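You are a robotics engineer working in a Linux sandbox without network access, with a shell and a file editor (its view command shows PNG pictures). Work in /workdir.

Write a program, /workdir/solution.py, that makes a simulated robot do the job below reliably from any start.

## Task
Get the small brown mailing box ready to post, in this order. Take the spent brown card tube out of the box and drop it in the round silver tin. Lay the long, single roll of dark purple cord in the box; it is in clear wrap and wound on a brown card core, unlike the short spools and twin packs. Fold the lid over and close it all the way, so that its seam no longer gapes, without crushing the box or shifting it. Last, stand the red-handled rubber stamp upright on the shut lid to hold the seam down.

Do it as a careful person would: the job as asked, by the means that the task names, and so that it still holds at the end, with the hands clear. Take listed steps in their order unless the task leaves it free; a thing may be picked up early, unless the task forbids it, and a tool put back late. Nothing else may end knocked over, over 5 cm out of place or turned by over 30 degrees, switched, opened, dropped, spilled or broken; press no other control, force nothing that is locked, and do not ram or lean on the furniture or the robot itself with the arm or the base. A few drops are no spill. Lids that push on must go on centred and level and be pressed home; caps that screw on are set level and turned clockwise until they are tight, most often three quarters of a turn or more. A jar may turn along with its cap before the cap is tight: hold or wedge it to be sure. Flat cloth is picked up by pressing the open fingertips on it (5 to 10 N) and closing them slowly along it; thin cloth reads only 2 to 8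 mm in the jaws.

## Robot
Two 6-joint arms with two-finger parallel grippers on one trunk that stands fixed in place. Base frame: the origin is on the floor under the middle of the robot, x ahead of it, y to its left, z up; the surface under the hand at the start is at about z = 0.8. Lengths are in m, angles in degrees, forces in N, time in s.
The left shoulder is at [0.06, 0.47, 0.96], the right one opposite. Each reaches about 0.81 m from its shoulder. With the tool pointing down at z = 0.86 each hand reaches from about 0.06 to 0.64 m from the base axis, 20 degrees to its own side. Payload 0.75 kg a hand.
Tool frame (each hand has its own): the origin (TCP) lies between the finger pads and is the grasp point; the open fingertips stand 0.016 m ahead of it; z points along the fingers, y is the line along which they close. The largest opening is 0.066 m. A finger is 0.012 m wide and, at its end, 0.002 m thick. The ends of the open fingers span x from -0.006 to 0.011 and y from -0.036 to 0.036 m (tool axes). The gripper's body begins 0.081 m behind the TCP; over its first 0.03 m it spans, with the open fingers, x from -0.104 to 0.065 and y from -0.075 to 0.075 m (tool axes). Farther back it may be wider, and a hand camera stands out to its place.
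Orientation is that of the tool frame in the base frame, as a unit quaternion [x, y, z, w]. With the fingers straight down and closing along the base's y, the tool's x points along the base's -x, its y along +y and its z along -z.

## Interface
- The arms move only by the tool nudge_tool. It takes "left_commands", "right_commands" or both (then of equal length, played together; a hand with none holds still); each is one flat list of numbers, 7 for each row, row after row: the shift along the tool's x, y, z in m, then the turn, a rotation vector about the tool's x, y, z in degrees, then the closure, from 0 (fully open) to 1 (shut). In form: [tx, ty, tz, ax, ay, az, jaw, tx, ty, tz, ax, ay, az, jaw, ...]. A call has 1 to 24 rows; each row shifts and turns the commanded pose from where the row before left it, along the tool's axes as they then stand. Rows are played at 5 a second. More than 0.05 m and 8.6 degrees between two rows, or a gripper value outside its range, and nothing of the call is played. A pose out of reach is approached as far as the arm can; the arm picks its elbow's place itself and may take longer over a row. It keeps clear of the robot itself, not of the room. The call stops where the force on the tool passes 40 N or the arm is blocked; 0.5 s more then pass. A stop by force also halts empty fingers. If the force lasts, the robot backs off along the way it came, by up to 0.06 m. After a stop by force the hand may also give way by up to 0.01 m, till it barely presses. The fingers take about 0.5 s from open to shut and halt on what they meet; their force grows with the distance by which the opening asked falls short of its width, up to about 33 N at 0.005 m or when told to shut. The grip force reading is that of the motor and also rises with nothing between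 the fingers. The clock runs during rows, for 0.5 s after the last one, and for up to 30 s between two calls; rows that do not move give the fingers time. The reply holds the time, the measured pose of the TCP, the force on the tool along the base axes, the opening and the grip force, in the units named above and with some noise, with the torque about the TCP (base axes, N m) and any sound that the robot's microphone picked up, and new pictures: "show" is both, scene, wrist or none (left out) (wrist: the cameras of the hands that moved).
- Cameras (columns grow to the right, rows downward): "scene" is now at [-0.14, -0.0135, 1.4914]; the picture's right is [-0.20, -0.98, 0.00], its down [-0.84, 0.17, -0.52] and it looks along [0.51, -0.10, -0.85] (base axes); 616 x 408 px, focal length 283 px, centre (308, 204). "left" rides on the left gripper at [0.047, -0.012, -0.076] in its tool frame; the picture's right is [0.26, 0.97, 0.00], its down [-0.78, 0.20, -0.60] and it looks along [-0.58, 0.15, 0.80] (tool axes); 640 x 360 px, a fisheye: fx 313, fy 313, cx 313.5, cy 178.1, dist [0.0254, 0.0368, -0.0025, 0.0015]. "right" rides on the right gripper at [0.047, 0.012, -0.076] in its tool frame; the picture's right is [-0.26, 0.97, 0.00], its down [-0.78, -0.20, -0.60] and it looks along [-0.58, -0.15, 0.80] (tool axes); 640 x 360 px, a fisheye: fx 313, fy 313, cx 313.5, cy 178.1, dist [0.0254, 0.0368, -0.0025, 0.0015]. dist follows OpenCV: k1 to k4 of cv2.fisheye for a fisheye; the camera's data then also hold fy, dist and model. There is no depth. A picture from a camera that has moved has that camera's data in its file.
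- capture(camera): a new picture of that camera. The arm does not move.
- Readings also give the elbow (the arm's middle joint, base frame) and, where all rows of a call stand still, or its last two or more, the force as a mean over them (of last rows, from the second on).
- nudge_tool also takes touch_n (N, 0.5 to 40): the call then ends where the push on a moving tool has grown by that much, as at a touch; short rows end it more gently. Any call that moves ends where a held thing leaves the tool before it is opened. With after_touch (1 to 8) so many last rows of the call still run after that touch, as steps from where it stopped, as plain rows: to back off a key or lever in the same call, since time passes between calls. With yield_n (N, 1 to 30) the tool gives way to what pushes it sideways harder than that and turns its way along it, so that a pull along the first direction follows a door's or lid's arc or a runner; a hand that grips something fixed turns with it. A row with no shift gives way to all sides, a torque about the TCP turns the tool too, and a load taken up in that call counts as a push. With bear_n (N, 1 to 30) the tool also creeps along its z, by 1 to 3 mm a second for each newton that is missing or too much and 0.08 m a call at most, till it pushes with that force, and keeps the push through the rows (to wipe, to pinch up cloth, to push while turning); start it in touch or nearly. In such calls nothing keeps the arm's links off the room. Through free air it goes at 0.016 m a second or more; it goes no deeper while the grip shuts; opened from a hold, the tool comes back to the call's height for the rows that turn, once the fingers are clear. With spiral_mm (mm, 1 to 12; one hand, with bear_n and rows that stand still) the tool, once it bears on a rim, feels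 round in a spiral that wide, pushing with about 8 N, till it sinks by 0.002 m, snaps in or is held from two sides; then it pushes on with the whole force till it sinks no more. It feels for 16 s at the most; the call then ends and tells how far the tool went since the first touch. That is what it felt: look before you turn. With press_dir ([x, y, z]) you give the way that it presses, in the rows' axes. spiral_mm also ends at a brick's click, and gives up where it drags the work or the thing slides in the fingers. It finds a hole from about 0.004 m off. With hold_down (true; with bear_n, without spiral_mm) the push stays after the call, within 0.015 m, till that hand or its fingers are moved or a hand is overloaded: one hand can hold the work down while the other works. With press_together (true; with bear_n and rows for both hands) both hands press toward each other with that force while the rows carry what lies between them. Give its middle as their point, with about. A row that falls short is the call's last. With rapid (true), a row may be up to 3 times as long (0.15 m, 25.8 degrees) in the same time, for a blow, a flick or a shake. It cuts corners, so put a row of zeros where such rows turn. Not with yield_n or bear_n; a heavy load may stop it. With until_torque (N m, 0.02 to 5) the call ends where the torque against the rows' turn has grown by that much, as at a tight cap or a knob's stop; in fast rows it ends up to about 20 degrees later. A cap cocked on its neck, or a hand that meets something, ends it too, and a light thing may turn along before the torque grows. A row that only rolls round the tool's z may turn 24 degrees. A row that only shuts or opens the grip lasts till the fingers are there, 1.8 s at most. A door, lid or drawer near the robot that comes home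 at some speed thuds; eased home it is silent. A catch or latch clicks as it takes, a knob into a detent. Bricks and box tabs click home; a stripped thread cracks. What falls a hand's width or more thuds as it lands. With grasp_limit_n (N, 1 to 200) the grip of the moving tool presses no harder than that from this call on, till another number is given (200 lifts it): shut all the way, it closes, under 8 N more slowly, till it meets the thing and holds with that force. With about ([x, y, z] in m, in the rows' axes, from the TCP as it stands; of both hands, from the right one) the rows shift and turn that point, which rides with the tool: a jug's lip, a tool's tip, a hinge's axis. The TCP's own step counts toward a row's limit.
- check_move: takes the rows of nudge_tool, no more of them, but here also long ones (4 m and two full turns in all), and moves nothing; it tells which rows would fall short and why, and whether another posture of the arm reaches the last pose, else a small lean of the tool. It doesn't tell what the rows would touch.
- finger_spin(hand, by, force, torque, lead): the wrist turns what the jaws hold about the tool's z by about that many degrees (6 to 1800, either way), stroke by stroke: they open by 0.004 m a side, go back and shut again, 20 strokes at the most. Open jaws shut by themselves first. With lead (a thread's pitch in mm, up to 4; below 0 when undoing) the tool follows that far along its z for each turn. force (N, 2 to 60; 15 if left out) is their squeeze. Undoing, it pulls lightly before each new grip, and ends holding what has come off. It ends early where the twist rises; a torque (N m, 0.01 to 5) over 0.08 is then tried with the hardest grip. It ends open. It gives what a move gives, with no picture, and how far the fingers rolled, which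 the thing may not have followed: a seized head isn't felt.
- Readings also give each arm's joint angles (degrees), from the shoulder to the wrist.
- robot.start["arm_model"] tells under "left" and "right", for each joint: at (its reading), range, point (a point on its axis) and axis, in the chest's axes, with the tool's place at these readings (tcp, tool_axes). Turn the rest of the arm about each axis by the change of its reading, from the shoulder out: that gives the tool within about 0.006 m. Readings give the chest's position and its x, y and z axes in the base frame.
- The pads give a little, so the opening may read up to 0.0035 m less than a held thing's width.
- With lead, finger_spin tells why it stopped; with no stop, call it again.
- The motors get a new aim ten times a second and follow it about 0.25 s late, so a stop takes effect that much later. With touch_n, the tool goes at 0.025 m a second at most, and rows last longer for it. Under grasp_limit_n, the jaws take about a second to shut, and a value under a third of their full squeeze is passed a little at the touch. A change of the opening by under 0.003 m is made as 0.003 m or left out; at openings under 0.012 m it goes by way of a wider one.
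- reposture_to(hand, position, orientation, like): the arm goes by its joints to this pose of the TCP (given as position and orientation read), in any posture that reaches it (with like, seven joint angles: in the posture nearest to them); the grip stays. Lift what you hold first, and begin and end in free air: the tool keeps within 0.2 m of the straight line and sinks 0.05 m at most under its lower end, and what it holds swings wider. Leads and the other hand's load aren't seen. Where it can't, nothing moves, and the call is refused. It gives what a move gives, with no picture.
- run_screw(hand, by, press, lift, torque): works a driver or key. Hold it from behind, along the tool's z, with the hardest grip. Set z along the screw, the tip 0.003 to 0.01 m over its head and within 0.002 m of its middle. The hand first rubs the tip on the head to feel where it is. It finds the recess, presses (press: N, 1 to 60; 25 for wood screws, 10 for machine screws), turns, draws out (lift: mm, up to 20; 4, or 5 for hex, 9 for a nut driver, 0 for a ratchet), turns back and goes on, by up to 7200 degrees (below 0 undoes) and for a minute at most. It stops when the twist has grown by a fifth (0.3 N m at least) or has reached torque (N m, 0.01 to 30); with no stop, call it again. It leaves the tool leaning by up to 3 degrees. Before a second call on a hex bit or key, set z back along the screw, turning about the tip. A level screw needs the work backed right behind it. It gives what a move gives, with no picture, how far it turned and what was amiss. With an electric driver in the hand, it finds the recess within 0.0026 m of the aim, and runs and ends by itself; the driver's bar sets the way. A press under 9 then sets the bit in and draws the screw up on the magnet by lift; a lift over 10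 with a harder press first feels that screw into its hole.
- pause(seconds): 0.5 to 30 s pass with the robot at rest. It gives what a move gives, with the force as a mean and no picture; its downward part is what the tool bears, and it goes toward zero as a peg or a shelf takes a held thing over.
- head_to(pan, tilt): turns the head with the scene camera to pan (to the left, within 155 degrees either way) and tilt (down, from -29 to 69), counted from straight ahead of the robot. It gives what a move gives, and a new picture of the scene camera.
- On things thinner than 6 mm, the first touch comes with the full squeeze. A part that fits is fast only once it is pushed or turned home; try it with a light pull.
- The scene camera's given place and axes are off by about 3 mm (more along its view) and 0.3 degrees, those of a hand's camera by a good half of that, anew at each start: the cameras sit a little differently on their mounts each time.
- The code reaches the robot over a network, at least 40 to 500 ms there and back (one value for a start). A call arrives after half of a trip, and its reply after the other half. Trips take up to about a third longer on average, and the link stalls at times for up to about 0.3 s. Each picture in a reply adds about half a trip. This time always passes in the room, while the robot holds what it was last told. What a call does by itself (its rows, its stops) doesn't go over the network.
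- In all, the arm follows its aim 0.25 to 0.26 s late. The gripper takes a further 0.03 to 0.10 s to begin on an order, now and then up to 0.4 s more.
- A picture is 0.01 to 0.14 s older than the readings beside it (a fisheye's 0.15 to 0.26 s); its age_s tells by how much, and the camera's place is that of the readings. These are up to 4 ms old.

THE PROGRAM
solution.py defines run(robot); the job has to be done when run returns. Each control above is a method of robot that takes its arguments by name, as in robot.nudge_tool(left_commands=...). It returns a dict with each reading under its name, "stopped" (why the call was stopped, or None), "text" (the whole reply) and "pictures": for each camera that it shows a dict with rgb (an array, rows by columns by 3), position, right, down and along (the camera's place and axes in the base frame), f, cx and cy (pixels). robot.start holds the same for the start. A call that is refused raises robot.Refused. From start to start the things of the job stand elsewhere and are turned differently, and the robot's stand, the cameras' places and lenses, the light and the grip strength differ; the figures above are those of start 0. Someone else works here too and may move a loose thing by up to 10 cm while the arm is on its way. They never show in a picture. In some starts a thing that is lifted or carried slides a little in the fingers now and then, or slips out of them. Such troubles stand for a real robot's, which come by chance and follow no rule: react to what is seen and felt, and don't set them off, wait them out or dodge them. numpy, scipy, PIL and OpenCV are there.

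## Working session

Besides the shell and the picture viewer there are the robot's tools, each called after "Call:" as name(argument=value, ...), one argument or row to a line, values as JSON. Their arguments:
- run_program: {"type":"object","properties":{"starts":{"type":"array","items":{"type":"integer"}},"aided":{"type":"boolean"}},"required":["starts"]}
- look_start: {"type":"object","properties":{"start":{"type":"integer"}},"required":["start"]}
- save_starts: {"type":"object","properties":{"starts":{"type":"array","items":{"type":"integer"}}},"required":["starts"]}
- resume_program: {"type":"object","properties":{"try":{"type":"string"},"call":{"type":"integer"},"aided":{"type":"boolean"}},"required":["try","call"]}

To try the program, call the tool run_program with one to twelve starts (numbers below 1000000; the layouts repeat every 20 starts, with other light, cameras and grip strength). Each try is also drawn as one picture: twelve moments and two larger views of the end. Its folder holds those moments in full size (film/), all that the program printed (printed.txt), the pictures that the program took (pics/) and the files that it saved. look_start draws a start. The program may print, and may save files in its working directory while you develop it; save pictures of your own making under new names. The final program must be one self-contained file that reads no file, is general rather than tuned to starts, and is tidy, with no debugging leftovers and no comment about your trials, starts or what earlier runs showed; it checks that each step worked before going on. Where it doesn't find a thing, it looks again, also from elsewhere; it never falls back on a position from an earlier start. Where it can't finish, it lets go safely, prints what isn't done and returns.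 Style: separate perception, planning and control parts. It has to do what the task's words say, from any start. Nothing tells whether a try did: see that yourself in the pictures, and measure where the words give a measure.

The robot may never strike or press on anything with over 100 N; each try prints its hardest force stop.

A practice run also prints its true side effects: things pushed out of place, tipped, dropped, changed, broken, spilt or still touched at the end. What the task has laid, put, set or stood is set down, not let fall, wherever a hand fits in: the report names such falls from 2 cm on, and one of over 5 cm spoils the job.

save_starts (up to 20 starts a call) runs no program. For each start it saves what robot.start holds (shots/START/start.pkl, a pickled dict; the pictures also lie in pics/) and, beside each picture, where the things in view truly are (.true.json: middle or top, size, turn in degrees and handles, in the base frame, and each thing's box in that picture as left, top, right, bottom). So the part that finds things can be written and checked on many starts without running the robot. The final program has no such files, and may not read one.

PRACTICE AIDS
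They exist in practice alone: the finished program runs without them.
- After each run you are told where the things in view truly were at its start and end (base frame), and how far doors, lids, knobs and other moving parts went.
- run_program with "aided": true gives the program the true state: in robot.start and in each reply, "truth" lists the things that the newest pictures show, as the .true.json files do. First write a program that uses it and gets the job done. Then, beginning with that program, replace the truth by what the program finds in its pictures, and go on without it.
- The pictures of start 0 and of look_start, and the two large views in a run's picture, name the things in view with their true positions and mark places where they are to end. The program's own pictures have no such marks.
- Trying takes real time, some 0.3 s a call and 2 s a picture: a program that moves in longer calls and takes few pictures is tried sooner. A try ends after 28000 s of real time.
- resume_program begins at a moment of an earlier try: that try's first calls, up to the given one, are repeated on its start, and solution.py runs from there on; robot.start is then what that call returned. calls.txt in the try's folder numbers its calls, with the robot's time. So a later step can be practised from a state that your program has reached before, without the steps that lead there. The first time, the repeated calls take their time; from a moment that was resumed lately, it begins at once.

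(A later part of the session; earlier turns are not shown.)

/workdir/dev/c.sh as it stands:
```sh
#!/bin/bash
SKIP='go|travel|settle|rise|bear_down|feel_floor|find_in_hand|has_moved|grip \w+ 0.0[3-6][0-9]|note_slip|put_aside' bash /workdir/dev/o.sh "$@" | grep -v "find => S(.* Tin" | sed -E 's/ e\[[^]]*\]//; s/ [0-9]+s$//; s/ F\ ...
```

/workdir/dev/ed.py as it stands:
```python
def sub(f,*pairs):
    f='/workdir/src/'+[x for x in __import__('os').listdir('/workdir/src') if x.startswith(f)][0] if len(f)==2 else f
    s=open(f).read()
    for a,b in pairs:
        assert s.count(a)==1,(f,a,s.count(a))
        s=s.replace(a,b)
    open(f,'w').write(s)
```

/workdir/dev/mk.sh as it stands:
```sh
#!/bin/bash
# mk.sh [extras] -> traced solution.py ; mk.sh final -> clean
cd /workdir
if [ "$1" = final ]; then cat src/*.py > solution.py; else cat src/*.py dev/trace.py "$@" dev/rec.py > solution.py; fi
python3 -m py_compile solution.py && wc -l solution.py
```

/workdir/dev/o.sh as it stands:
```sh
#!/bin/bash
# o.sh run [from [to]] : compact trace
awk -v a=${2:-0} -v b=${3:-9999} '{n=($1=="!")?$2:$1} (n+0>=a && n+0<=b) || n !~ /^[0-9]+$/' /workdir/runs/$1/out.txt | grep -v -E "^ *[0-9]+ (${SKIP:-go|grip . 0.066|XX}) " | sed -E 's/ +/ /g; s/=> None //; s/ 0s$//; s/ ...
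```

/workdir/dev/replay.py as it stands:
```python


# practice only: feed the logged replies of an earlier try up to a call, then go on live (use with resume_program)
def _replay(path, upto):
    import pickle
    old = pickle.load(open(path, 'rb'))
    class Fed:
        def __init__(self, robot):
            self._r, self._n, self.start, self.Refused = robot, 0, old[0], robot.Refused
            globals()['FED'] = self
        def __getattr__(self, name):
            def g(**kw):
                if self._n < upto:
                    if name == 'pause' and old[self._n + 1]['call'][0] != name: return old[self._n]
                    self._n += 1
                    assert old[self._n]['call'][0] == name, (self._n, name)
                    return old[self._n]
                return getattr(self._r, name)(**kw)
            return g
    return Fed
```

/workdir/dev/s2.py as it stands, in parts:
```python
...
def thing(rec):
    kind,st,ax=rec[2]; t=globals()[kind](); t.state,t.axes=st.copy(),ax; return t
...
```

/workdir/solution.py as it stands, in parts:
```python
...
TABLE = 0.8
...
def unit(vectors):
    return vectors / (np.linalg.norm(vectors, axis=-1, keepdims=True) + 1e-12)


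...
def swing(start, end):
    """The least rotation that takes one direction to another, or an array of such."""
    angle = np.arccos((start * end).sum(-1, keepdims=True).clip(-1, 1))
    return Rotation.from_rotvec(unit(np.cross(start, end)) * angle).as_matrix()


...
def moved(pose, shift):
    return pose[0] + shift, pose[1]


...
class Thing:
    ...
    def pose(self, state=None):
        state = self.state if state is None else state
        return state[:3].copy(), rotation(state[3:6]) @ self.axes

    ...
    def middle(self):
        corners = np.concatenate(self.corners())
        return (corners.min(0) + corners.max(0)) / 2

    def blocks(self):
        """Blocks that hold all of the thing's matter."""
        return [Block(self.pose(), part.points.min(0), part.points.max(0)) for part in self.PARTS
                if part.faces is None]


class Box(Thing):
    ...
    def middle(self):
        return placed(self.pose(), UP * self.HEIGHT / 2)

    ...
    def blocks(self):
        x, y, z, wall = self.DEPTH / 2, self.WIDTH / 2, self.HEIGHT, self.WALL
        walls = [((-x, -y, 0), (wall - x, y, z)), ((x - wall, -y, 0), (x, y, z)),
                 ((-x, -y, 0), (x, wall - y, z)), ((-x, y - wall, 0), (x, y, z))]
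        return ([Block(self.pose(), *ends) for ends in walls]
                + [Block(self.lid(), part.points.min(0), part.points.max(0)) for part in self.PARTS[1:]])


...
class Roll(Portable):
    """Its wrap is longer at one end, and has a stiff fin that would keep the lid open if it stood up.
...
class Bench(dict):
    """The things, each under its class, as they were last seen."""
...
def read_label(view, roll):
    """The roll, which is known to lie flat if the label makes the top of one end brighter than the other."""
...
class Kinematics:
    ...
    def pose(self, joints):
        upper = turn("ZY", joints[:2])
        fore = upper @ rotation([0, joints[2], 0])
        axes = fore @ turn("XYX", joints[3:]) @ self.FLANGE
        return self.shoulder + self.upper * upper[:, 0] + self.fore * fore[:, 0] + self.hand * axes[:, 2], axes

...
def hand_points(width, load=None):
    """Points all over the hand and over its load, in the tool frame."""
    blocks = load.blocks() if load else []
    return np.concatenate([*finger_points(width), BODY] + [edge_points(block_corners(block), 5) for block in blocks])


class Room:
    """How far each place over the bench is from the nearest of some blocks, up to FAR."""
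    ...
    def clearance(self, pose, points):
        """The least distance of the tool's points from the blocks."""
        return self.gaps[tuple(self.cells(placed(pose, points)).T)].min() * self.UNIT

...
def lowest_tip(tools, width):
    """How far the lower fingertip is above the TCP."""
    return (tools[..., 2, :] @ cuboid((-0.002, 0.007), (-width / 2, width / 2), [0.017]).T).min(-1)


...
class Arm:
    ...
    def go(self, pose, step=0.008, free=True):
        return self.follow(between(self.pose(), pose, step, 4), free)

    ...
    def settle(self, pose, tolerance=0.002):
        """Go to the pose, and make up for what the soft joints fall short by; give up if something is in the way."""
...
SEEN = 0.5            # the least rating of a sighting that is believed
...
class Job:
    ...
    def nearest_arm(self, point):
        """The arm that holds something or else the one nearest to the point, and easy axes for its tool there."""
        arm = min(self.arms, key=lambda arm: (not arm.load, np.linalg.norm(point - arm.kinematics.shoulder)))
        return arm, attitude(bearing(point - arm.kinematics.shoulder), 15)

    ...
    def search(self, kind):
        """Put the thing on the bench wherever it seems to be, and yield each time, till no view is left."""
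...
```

Call:
resume_program(
  try="047_start222",
  call=113,
  aided=true,
)

```text
start 222: the program ran to its end; ended at 353 s after 17 calls; force stops 0; side effects: none; picture: runs/049_start222/film.png
truly, at the start (base frame, m): spent card core middle [0.39, 0.0, 0.825], turned -90.0 degrees; scrap tin top [0.303, -0.207, 0.804], turned -32.0 degrees; wrapped purple cone middle [0.444, 0.176, 0.815], turned -90.0 degrees; mailing box top [0.39, 0.0, 0.804], turned 90.0 degrees; mailing box lid middle [0.318, 0.0, 0.901], turned to 110.0 degrees (shut 0.0, open 115.0); rubber stamp middle [0.41, -0.277, 0.839], turned -136.0 degrees; mailing box top top [0.314, 0.0, 0.905], turned 90.0 degrees; scrap tin middle [0.303, -0.207, 0.825], turned -32.0 degrees; kraft mailing box middle [0.39, 0.0, 0.821], turned 90.0 degrees; bench scale tare button middle [0.544, -0.255, 0.819], slid to -0.0 (shut 0.0, open 0.002); whale-fall blue cord spool middle [0.603, 0.089, 0.922], turned -90.0 degrees; jade blue cord spool middle [0.603, 0.059, 0.922], turned -90.0 degrees; prussian blue cord spool middle [0.603, 0.118, 0.922], turned -90.0 degrees; iceland blue cord spool middle [0.603, 0.148, 0.922], turned -90.0 degrees; kraft sample tray middle [0.62, 0.08, 0.944], turned -90.0 degrees; moonlight blue cord spool middle [0.632, 0.088, 0.956], turned -90.0 degrees
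truly, at the end (base frame, m): spent card core middle [0.299, -0.212, 0.825], turned -165.0 degrees; scrap tin top [0.303, -0.207, 0.804], turned -32.0 degrees; wrapped purple cone middle [0.402, 0.176, 0.814], turned -86.0 degrees; mailing box top [0.39, -0.024, 0.804], turned 89.0 degrees; mailing box lid middle [0.317, -0.023, 0.901], turned to 110.8 degrees (shut 0.0, open 115.0); rubber stamp middle [0.41, -0.277, 0.839], turned -136.0 degrees; mailing box top top [0.313, -0.023, 0.905], turned 89.0 degrees; wrapped lilac spool middle [0.527, 0.292, 0.814], turned 174.0 degrees; wrapped dusky rose spool middle [0.549, 0.158, 0.815], turned -17.0 degrees; wrapped coral spool middle [0.538, 0.336, 0.814], turned 72.0 degrees; clear pack of orange cord middle [0.587, 0.264, 0.815], turned -90.0 degrees; wrapped plum spool middle [0.596, 0.146, 0.815], turned -111.0 degrees; kraft mailing box middle [0.39, -0.024, 0.821], turned 89.0 degrees; iceland blue cord spool middle [0.603, 0.148, 0.922], turned -90.0 degrees; purple twin pack middle [0.602, 0.102, 0.814], turned -110.0 degrees; prussian blue cord spool middle [0.603, 0.118, 0.922], turned -90.0 degrees
truly, parts that move: mailing box lid turns from 0 (shut) to 115 (open) degrees: 110 at the start, 110 to 110.8 on the way, 110.8 at the end; bench scale tare button slides from 0 (shut) to 2 (open) mm: -0 at the start, -0 to -0 on the way, -0 at the end
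T before [0.409, 0.117, 0.818] 98.0 h 48 [0.403 0.128 0.852]
T step [0.409, 0.119, 0.818] 98.0 h 50 [0.402 0.139 0.851]
T step [0.408, 0.124, 0.82] 98.0 h 55 [0.399 0.148 0.851]
T step [0.407, 0.13, 0.821] 99.0 h 56 [0.397 0.158 0.851]
T step [0.406, 0.143, 0.822] -108.0 h 47 [0.395 0.168 0.851]
T step [0.405, 0.145, 0.822] -92.0 h 50 [0.392 0.178 0.851]
T step [0.403, 0.169, 0.817] -86.0 h 41 [0.391 0.188 0.852]
T step [0.402, 0.176, 0.814] -86.0 h 41 [0.388 0.197 0.851]
T step [0.402, 0.176, 0.814] -86.0 h 40 [0.386 0.207 0.85 ]
Stopped: exp.
Not done: lay the roll of cord in the box; close the lid; stand the stamp on the lid.
```

```bash
cd /workdir/dev; python3 - <<'EOF'
from ed import sub
sub('60',
('''        """Find a portable thing from close by."""
        hints = self.search(kind)
''','''        """Find a portable thing from close by; if it is far from where it was, look at it there once more."""
        hints, followed = self.search(kind), False
'''),
('''            if sighting.rating > SEEN:
                self.bench[kind] = read_label(view, sighting.thing) if kind is Roll else sighting.thing
                return
            next(hints)
            arm, tool = self.nearest_arm(self.bench[kind].middle())
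''','''            if sighting.rating > SEEN:
                self.bench[kind] = read_label(view, sighting.thing) if kind is Roll else sighting.thing
                if followed or np.linalg.norm(sighting.thing.middle() - point) < 0.05:
                    return
                followed = True
            else:
                next(hints)
                arm, tool = self.nearest_arm(self.bench[kind].middle())
'''),
('''        room, points, tool = Room(self.bench.blocks(Roll) + Bench.STOCK), hand_points(arm.OPEN), arm.pose()[1]
        start = np.r_[arm.pose()[0][:2], TABLE + 2.3 * Roll.RADIUS - lowest_tip(tool, arm.OPEN)], tool
        stroke = max(np.outer([0.08, -0.08], unit(tool[:, 1] * [1, 1, 0])),
''','''        room, points, tool = Room(self.bench.blocks(Roll) + Bench.STOCK), hand_points(arm.OPEN), arm.pose()[1]
        tool = swing(tool[:, 1], unit(tool[:, 1] * [1, 1, 0])) @ tool
        start = np.r_[arm.pose()[0][:2], TABLE + 2.3 * Roll.RADIUS - lowest_tip(tool, arm.OPEN)], tool
        stroke = max(np.outer([0.08, -0.08], tool[:, 1]),
'''),
('''        if room.clearance(moved(start, stroke), points) > 0.005 and arm.settle(start):
''','''        if room.clearance(moved(start, stroke), points) > 0.005 and arm.go(start) and arm.settle(start):
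'''))
EOF
cd ..; cat > /tmp/rp_tail.py <<'EOF'
_run_rec = run
def run(robot):
    _run_rec(_replay('/workdir/runs/045_start222/log.pkl', 41)(robot))
EOF
cat src/*.py dev/trace.py dev/replay.py dev/rec.py /tmp/rp_tail.py > solution.py; python3 -m py_compile solution.py
```

```text
(no output)
```

Call:
resume_program(
  try="045_start222",
  call=41,
)

```text
start 222: the program ran to its end; ended at 386 s after 96 calls; force stops 0; side effects: none; picture: runs/050_start222/film.png
truly, at the start (base frame, m): spent card core middle [0.39, 0.0, 0.825], turned -90.0 degrees; scrap tin top [0.303, -0.207, 0.804], turned -32.0 degrees; wrapped purple cone middle [0.444, 0.176, 0.815], turned -90.0 degrees; mailing box top [0.39, 0.0, 0.804], turned 90.0 degrees; mailing box lid middle [0.318, 0.0, 0.901], turned to 110.0 degrees (shut 0.0, open 115.0); rubber stamp middle [0.41, -0.277, 0.839], turned -136.0 degrees; mailing box top top [0.314, 0.0, 0.905], turned 90.0 degrees; scrap tin middle [0.303, -0.207, 0.825], turned -32.0 degrees; kraft mailing box middle [0.39, 0.0, 0.821], turned 90.0 degrees; bench scale tare button middle [0.544, -0.255, 0.819], slid to -0.0 (shut 0.0, open 0.002); whale-fall blue cord spool middle [0.603, 0.089, 0.922], turned -90.0 degrees; jade blue cord spool middle [0.603, 0.059, 0.922], turned -90.0 degrees; prussian blue cord spool middle [0.603, 0.118, 0.922], turned -90.0 degrees; iceland blue cord spool middle [0.603, 0.148, 0.922], turned -90.0 degrees; kraft sample tray middle [0.62, 0.08, 0.944], turned -90.0 degrees; moonlight blue cord spool middle [0.632, 0.088, 0.956], turned -90.0 degrees
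truly, at the end (base frame, m): spent card core middle [0.299, -0.212, 0.825], turned -165.0 degrees; scrap tin top [0.303, -0.207, 0.804], turned -32.0 degrees; mailing box top [0.39, -0.008, 0.804], turned 90.0 degrees; mailing box lid middle [0.399, -0.008, 0.842], turned to -0.0 degrees (shut 0.0, open 115.0); rubber stamp middle [0.406, -0.006, 0.883], turned -106.0 degrees; mailing box top top [0.405, -0.008, 0.844], turned 90.0 degrees; sponge middle [0.32, -0.6, 0.816]; scrap tin middle [0.303, -0.207, 0.825], turned -32.0 degrees; spray bottle trigger middle [0.388, -0.807, 1.025], turned to -0.0 degrees (shut 0.0, open 20.0); empty bobbin middle [0.535, 0.545, 0.822], turned 110.0 degrees; empty bobbin middle [0.525, 0.59, 0.822], turned 70.0 degrees; wrapped ivory spool middle [0.554, 0.444, 0.814], turned 46.0 degrees; wrapped coral spool middle [0.538, 0.336, 0.814], turned 72.0 degrees; wrapped lilac spool middle [0.527, 0.292, 0.814], turned 174.0 degrees; red cord sample sachet middle [0.55, -0.565, 0.801], turned -86.0 degrees; blue cord cone middle [0.605, 0.5, 0.862], turned -90.0 degrees
truly, parts that move: mailing box lid turns from 0 (shut) to 115 (open) degrees: 110 at the start, -0 to 110.4 on the way, -0 at the end; bench scale tare button slides from 0 (shut) to 2 (open) mm: -0 at the start, -0 to -0 on the way, -0 at the end; spray bottle trigger turns from 0 (shut) to 20 (open) degrees: -0 at the start, -0 to -0 on the way, -0 at the end
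The box is ready to post.
```

```bash
cd /workdir; bash dev/c.sh 050_start222 41 110 | cut -c1-200
```

```text
 41 find => S(.60 Roll^[.4116 .0924 .8149] z[1 0 0])
 41 read_label Roll^[.4116 .0924 .8149] z[1 0 0] => Roll?[.4116 .0924 .8149] z[-1 -0 -0]
 43 align => S(.91 Box[.3922 -.0009] yaw .2 lid 110.6) d[-1 1 3]
 43 find => S(.61 Roll?[.3918 .083 .8151] z[1 -.07 -0])
 43 read_label Roll?[.3918 .083 .8151] z[1 -.07 -0] => Roll?[.3918 .083 .8151] z[-1 .07 0]
 43 plan_move => T(inf None None -> None Box)
 43 plan_nudge => (L ([.388 .08 .835] <-60,34,-24>) [.015 .025 0])
 44 grip L 0 at [.3638 .0465 .954] w.000
 46 align => S(.82 Roll?[.3917 .0845 .8151] z[-1 .06 0]) d[-2 -12 1]
 48 nudge Roll => True
 49 find => S(.93 Box[.3919 -.0045] yaw -.0 lid 111.4)
 53 align => S(.86 Box[.3924 -.0013] yaw .4 lid 110.0) d[-1 3 4]
 53 find => S(.47 Roll?[.3941 .0841 .8151] z[1 -.09 -0])
 55 find => S(.85 Roll?[.3898 .0813 .8152] z[1 -.02 -0])
 57 align => S(.56 Box[.3926 -.0014] yaw -.3 lid 110.3) d[-0 2 2]
 57 find => S(.67 Roll?[.3909 .0973 .8153] z[1 -.05 -0])
 57 read_label Roll?[.3909 .0973 .8153] z[1 -.05 -0] => Roll?[.3909 .0973 .8153] z[-1 .05 0]
 57 plan_move => T(20.5 L ([.391 .111 .822] <-3,2,-8>) -> ([.4 .157 .824] <-3,2,0>) None)
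 61 align => S(.81 Roll?[.3907 .0971 .8153] z[-1 .04 0]) d[5 5 -0]
 65 grip L 0 28.000 at [.3915 .1101 .8196] w.031
 66 pick L 0 => True
 70 lower L ([.38 .145 .822] <0,2,-9>) => True
 72 put L <-2,2,-9> => True
 77 tip_over L
 78 find => S(.76 Box[.3919 -.0078] yaw -.1 lid 112.1)
 81 find => S(.81 Roll?[.3894 .1658 .8149] z[-1 .1 0])
 81 read_label Roll?[.3894 .1658 .8149] z[-1 .1 0] => Roll^[.3894 .1658 .8149] z[-1 .1 0]
 81 plan_move => T(10.3 L ([.388 .168 .82] <-6,18,0>) -> ([.391 .005 .828] <-88,18,-8>) Box)
 83 align => S(.98 Roll^[.3896 .1659 .8149] z[-.99 .1 0]) d[-0 -3 2]
 87 grip L 0 28.000 at [.3926 .1648 .8184] w.043
 88 pick L 0 => True
 98 align => S(.03 Box[.3919 -.0078] yaw -.2 lid 110.5) d[-0 1 -2]
 99 find => S(.99 Box[.3929 -.008] yaw -.0 lid 111.6)
 101 lower L ([.39 -0 .828] <-87,19,-8>) => True
 103 put L <-88,18,-8> => True
 106 align => S(.96 Box[.3917 -.0075] yaw -.1 lid 111.0) d[-0 -1 1]
 106 find => S(.78 Roll^[.3801 -.0013 .8192] z[-.04 1 -0])
 106 read_label Roll^[.3801 -.0013 .8192] z[-.04 1 -0] => Roll^[.3801 -.0013 .8192] z[-.04 1 -0]
 107 grip L 0 5 at [.3865 .0722 .9462] w.000
The box is ready to post.
```

```bash
cd /workdir; bash dev/mk.sh; awk 'length>120' src/*.py
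```

```text
1827 solution.py
```

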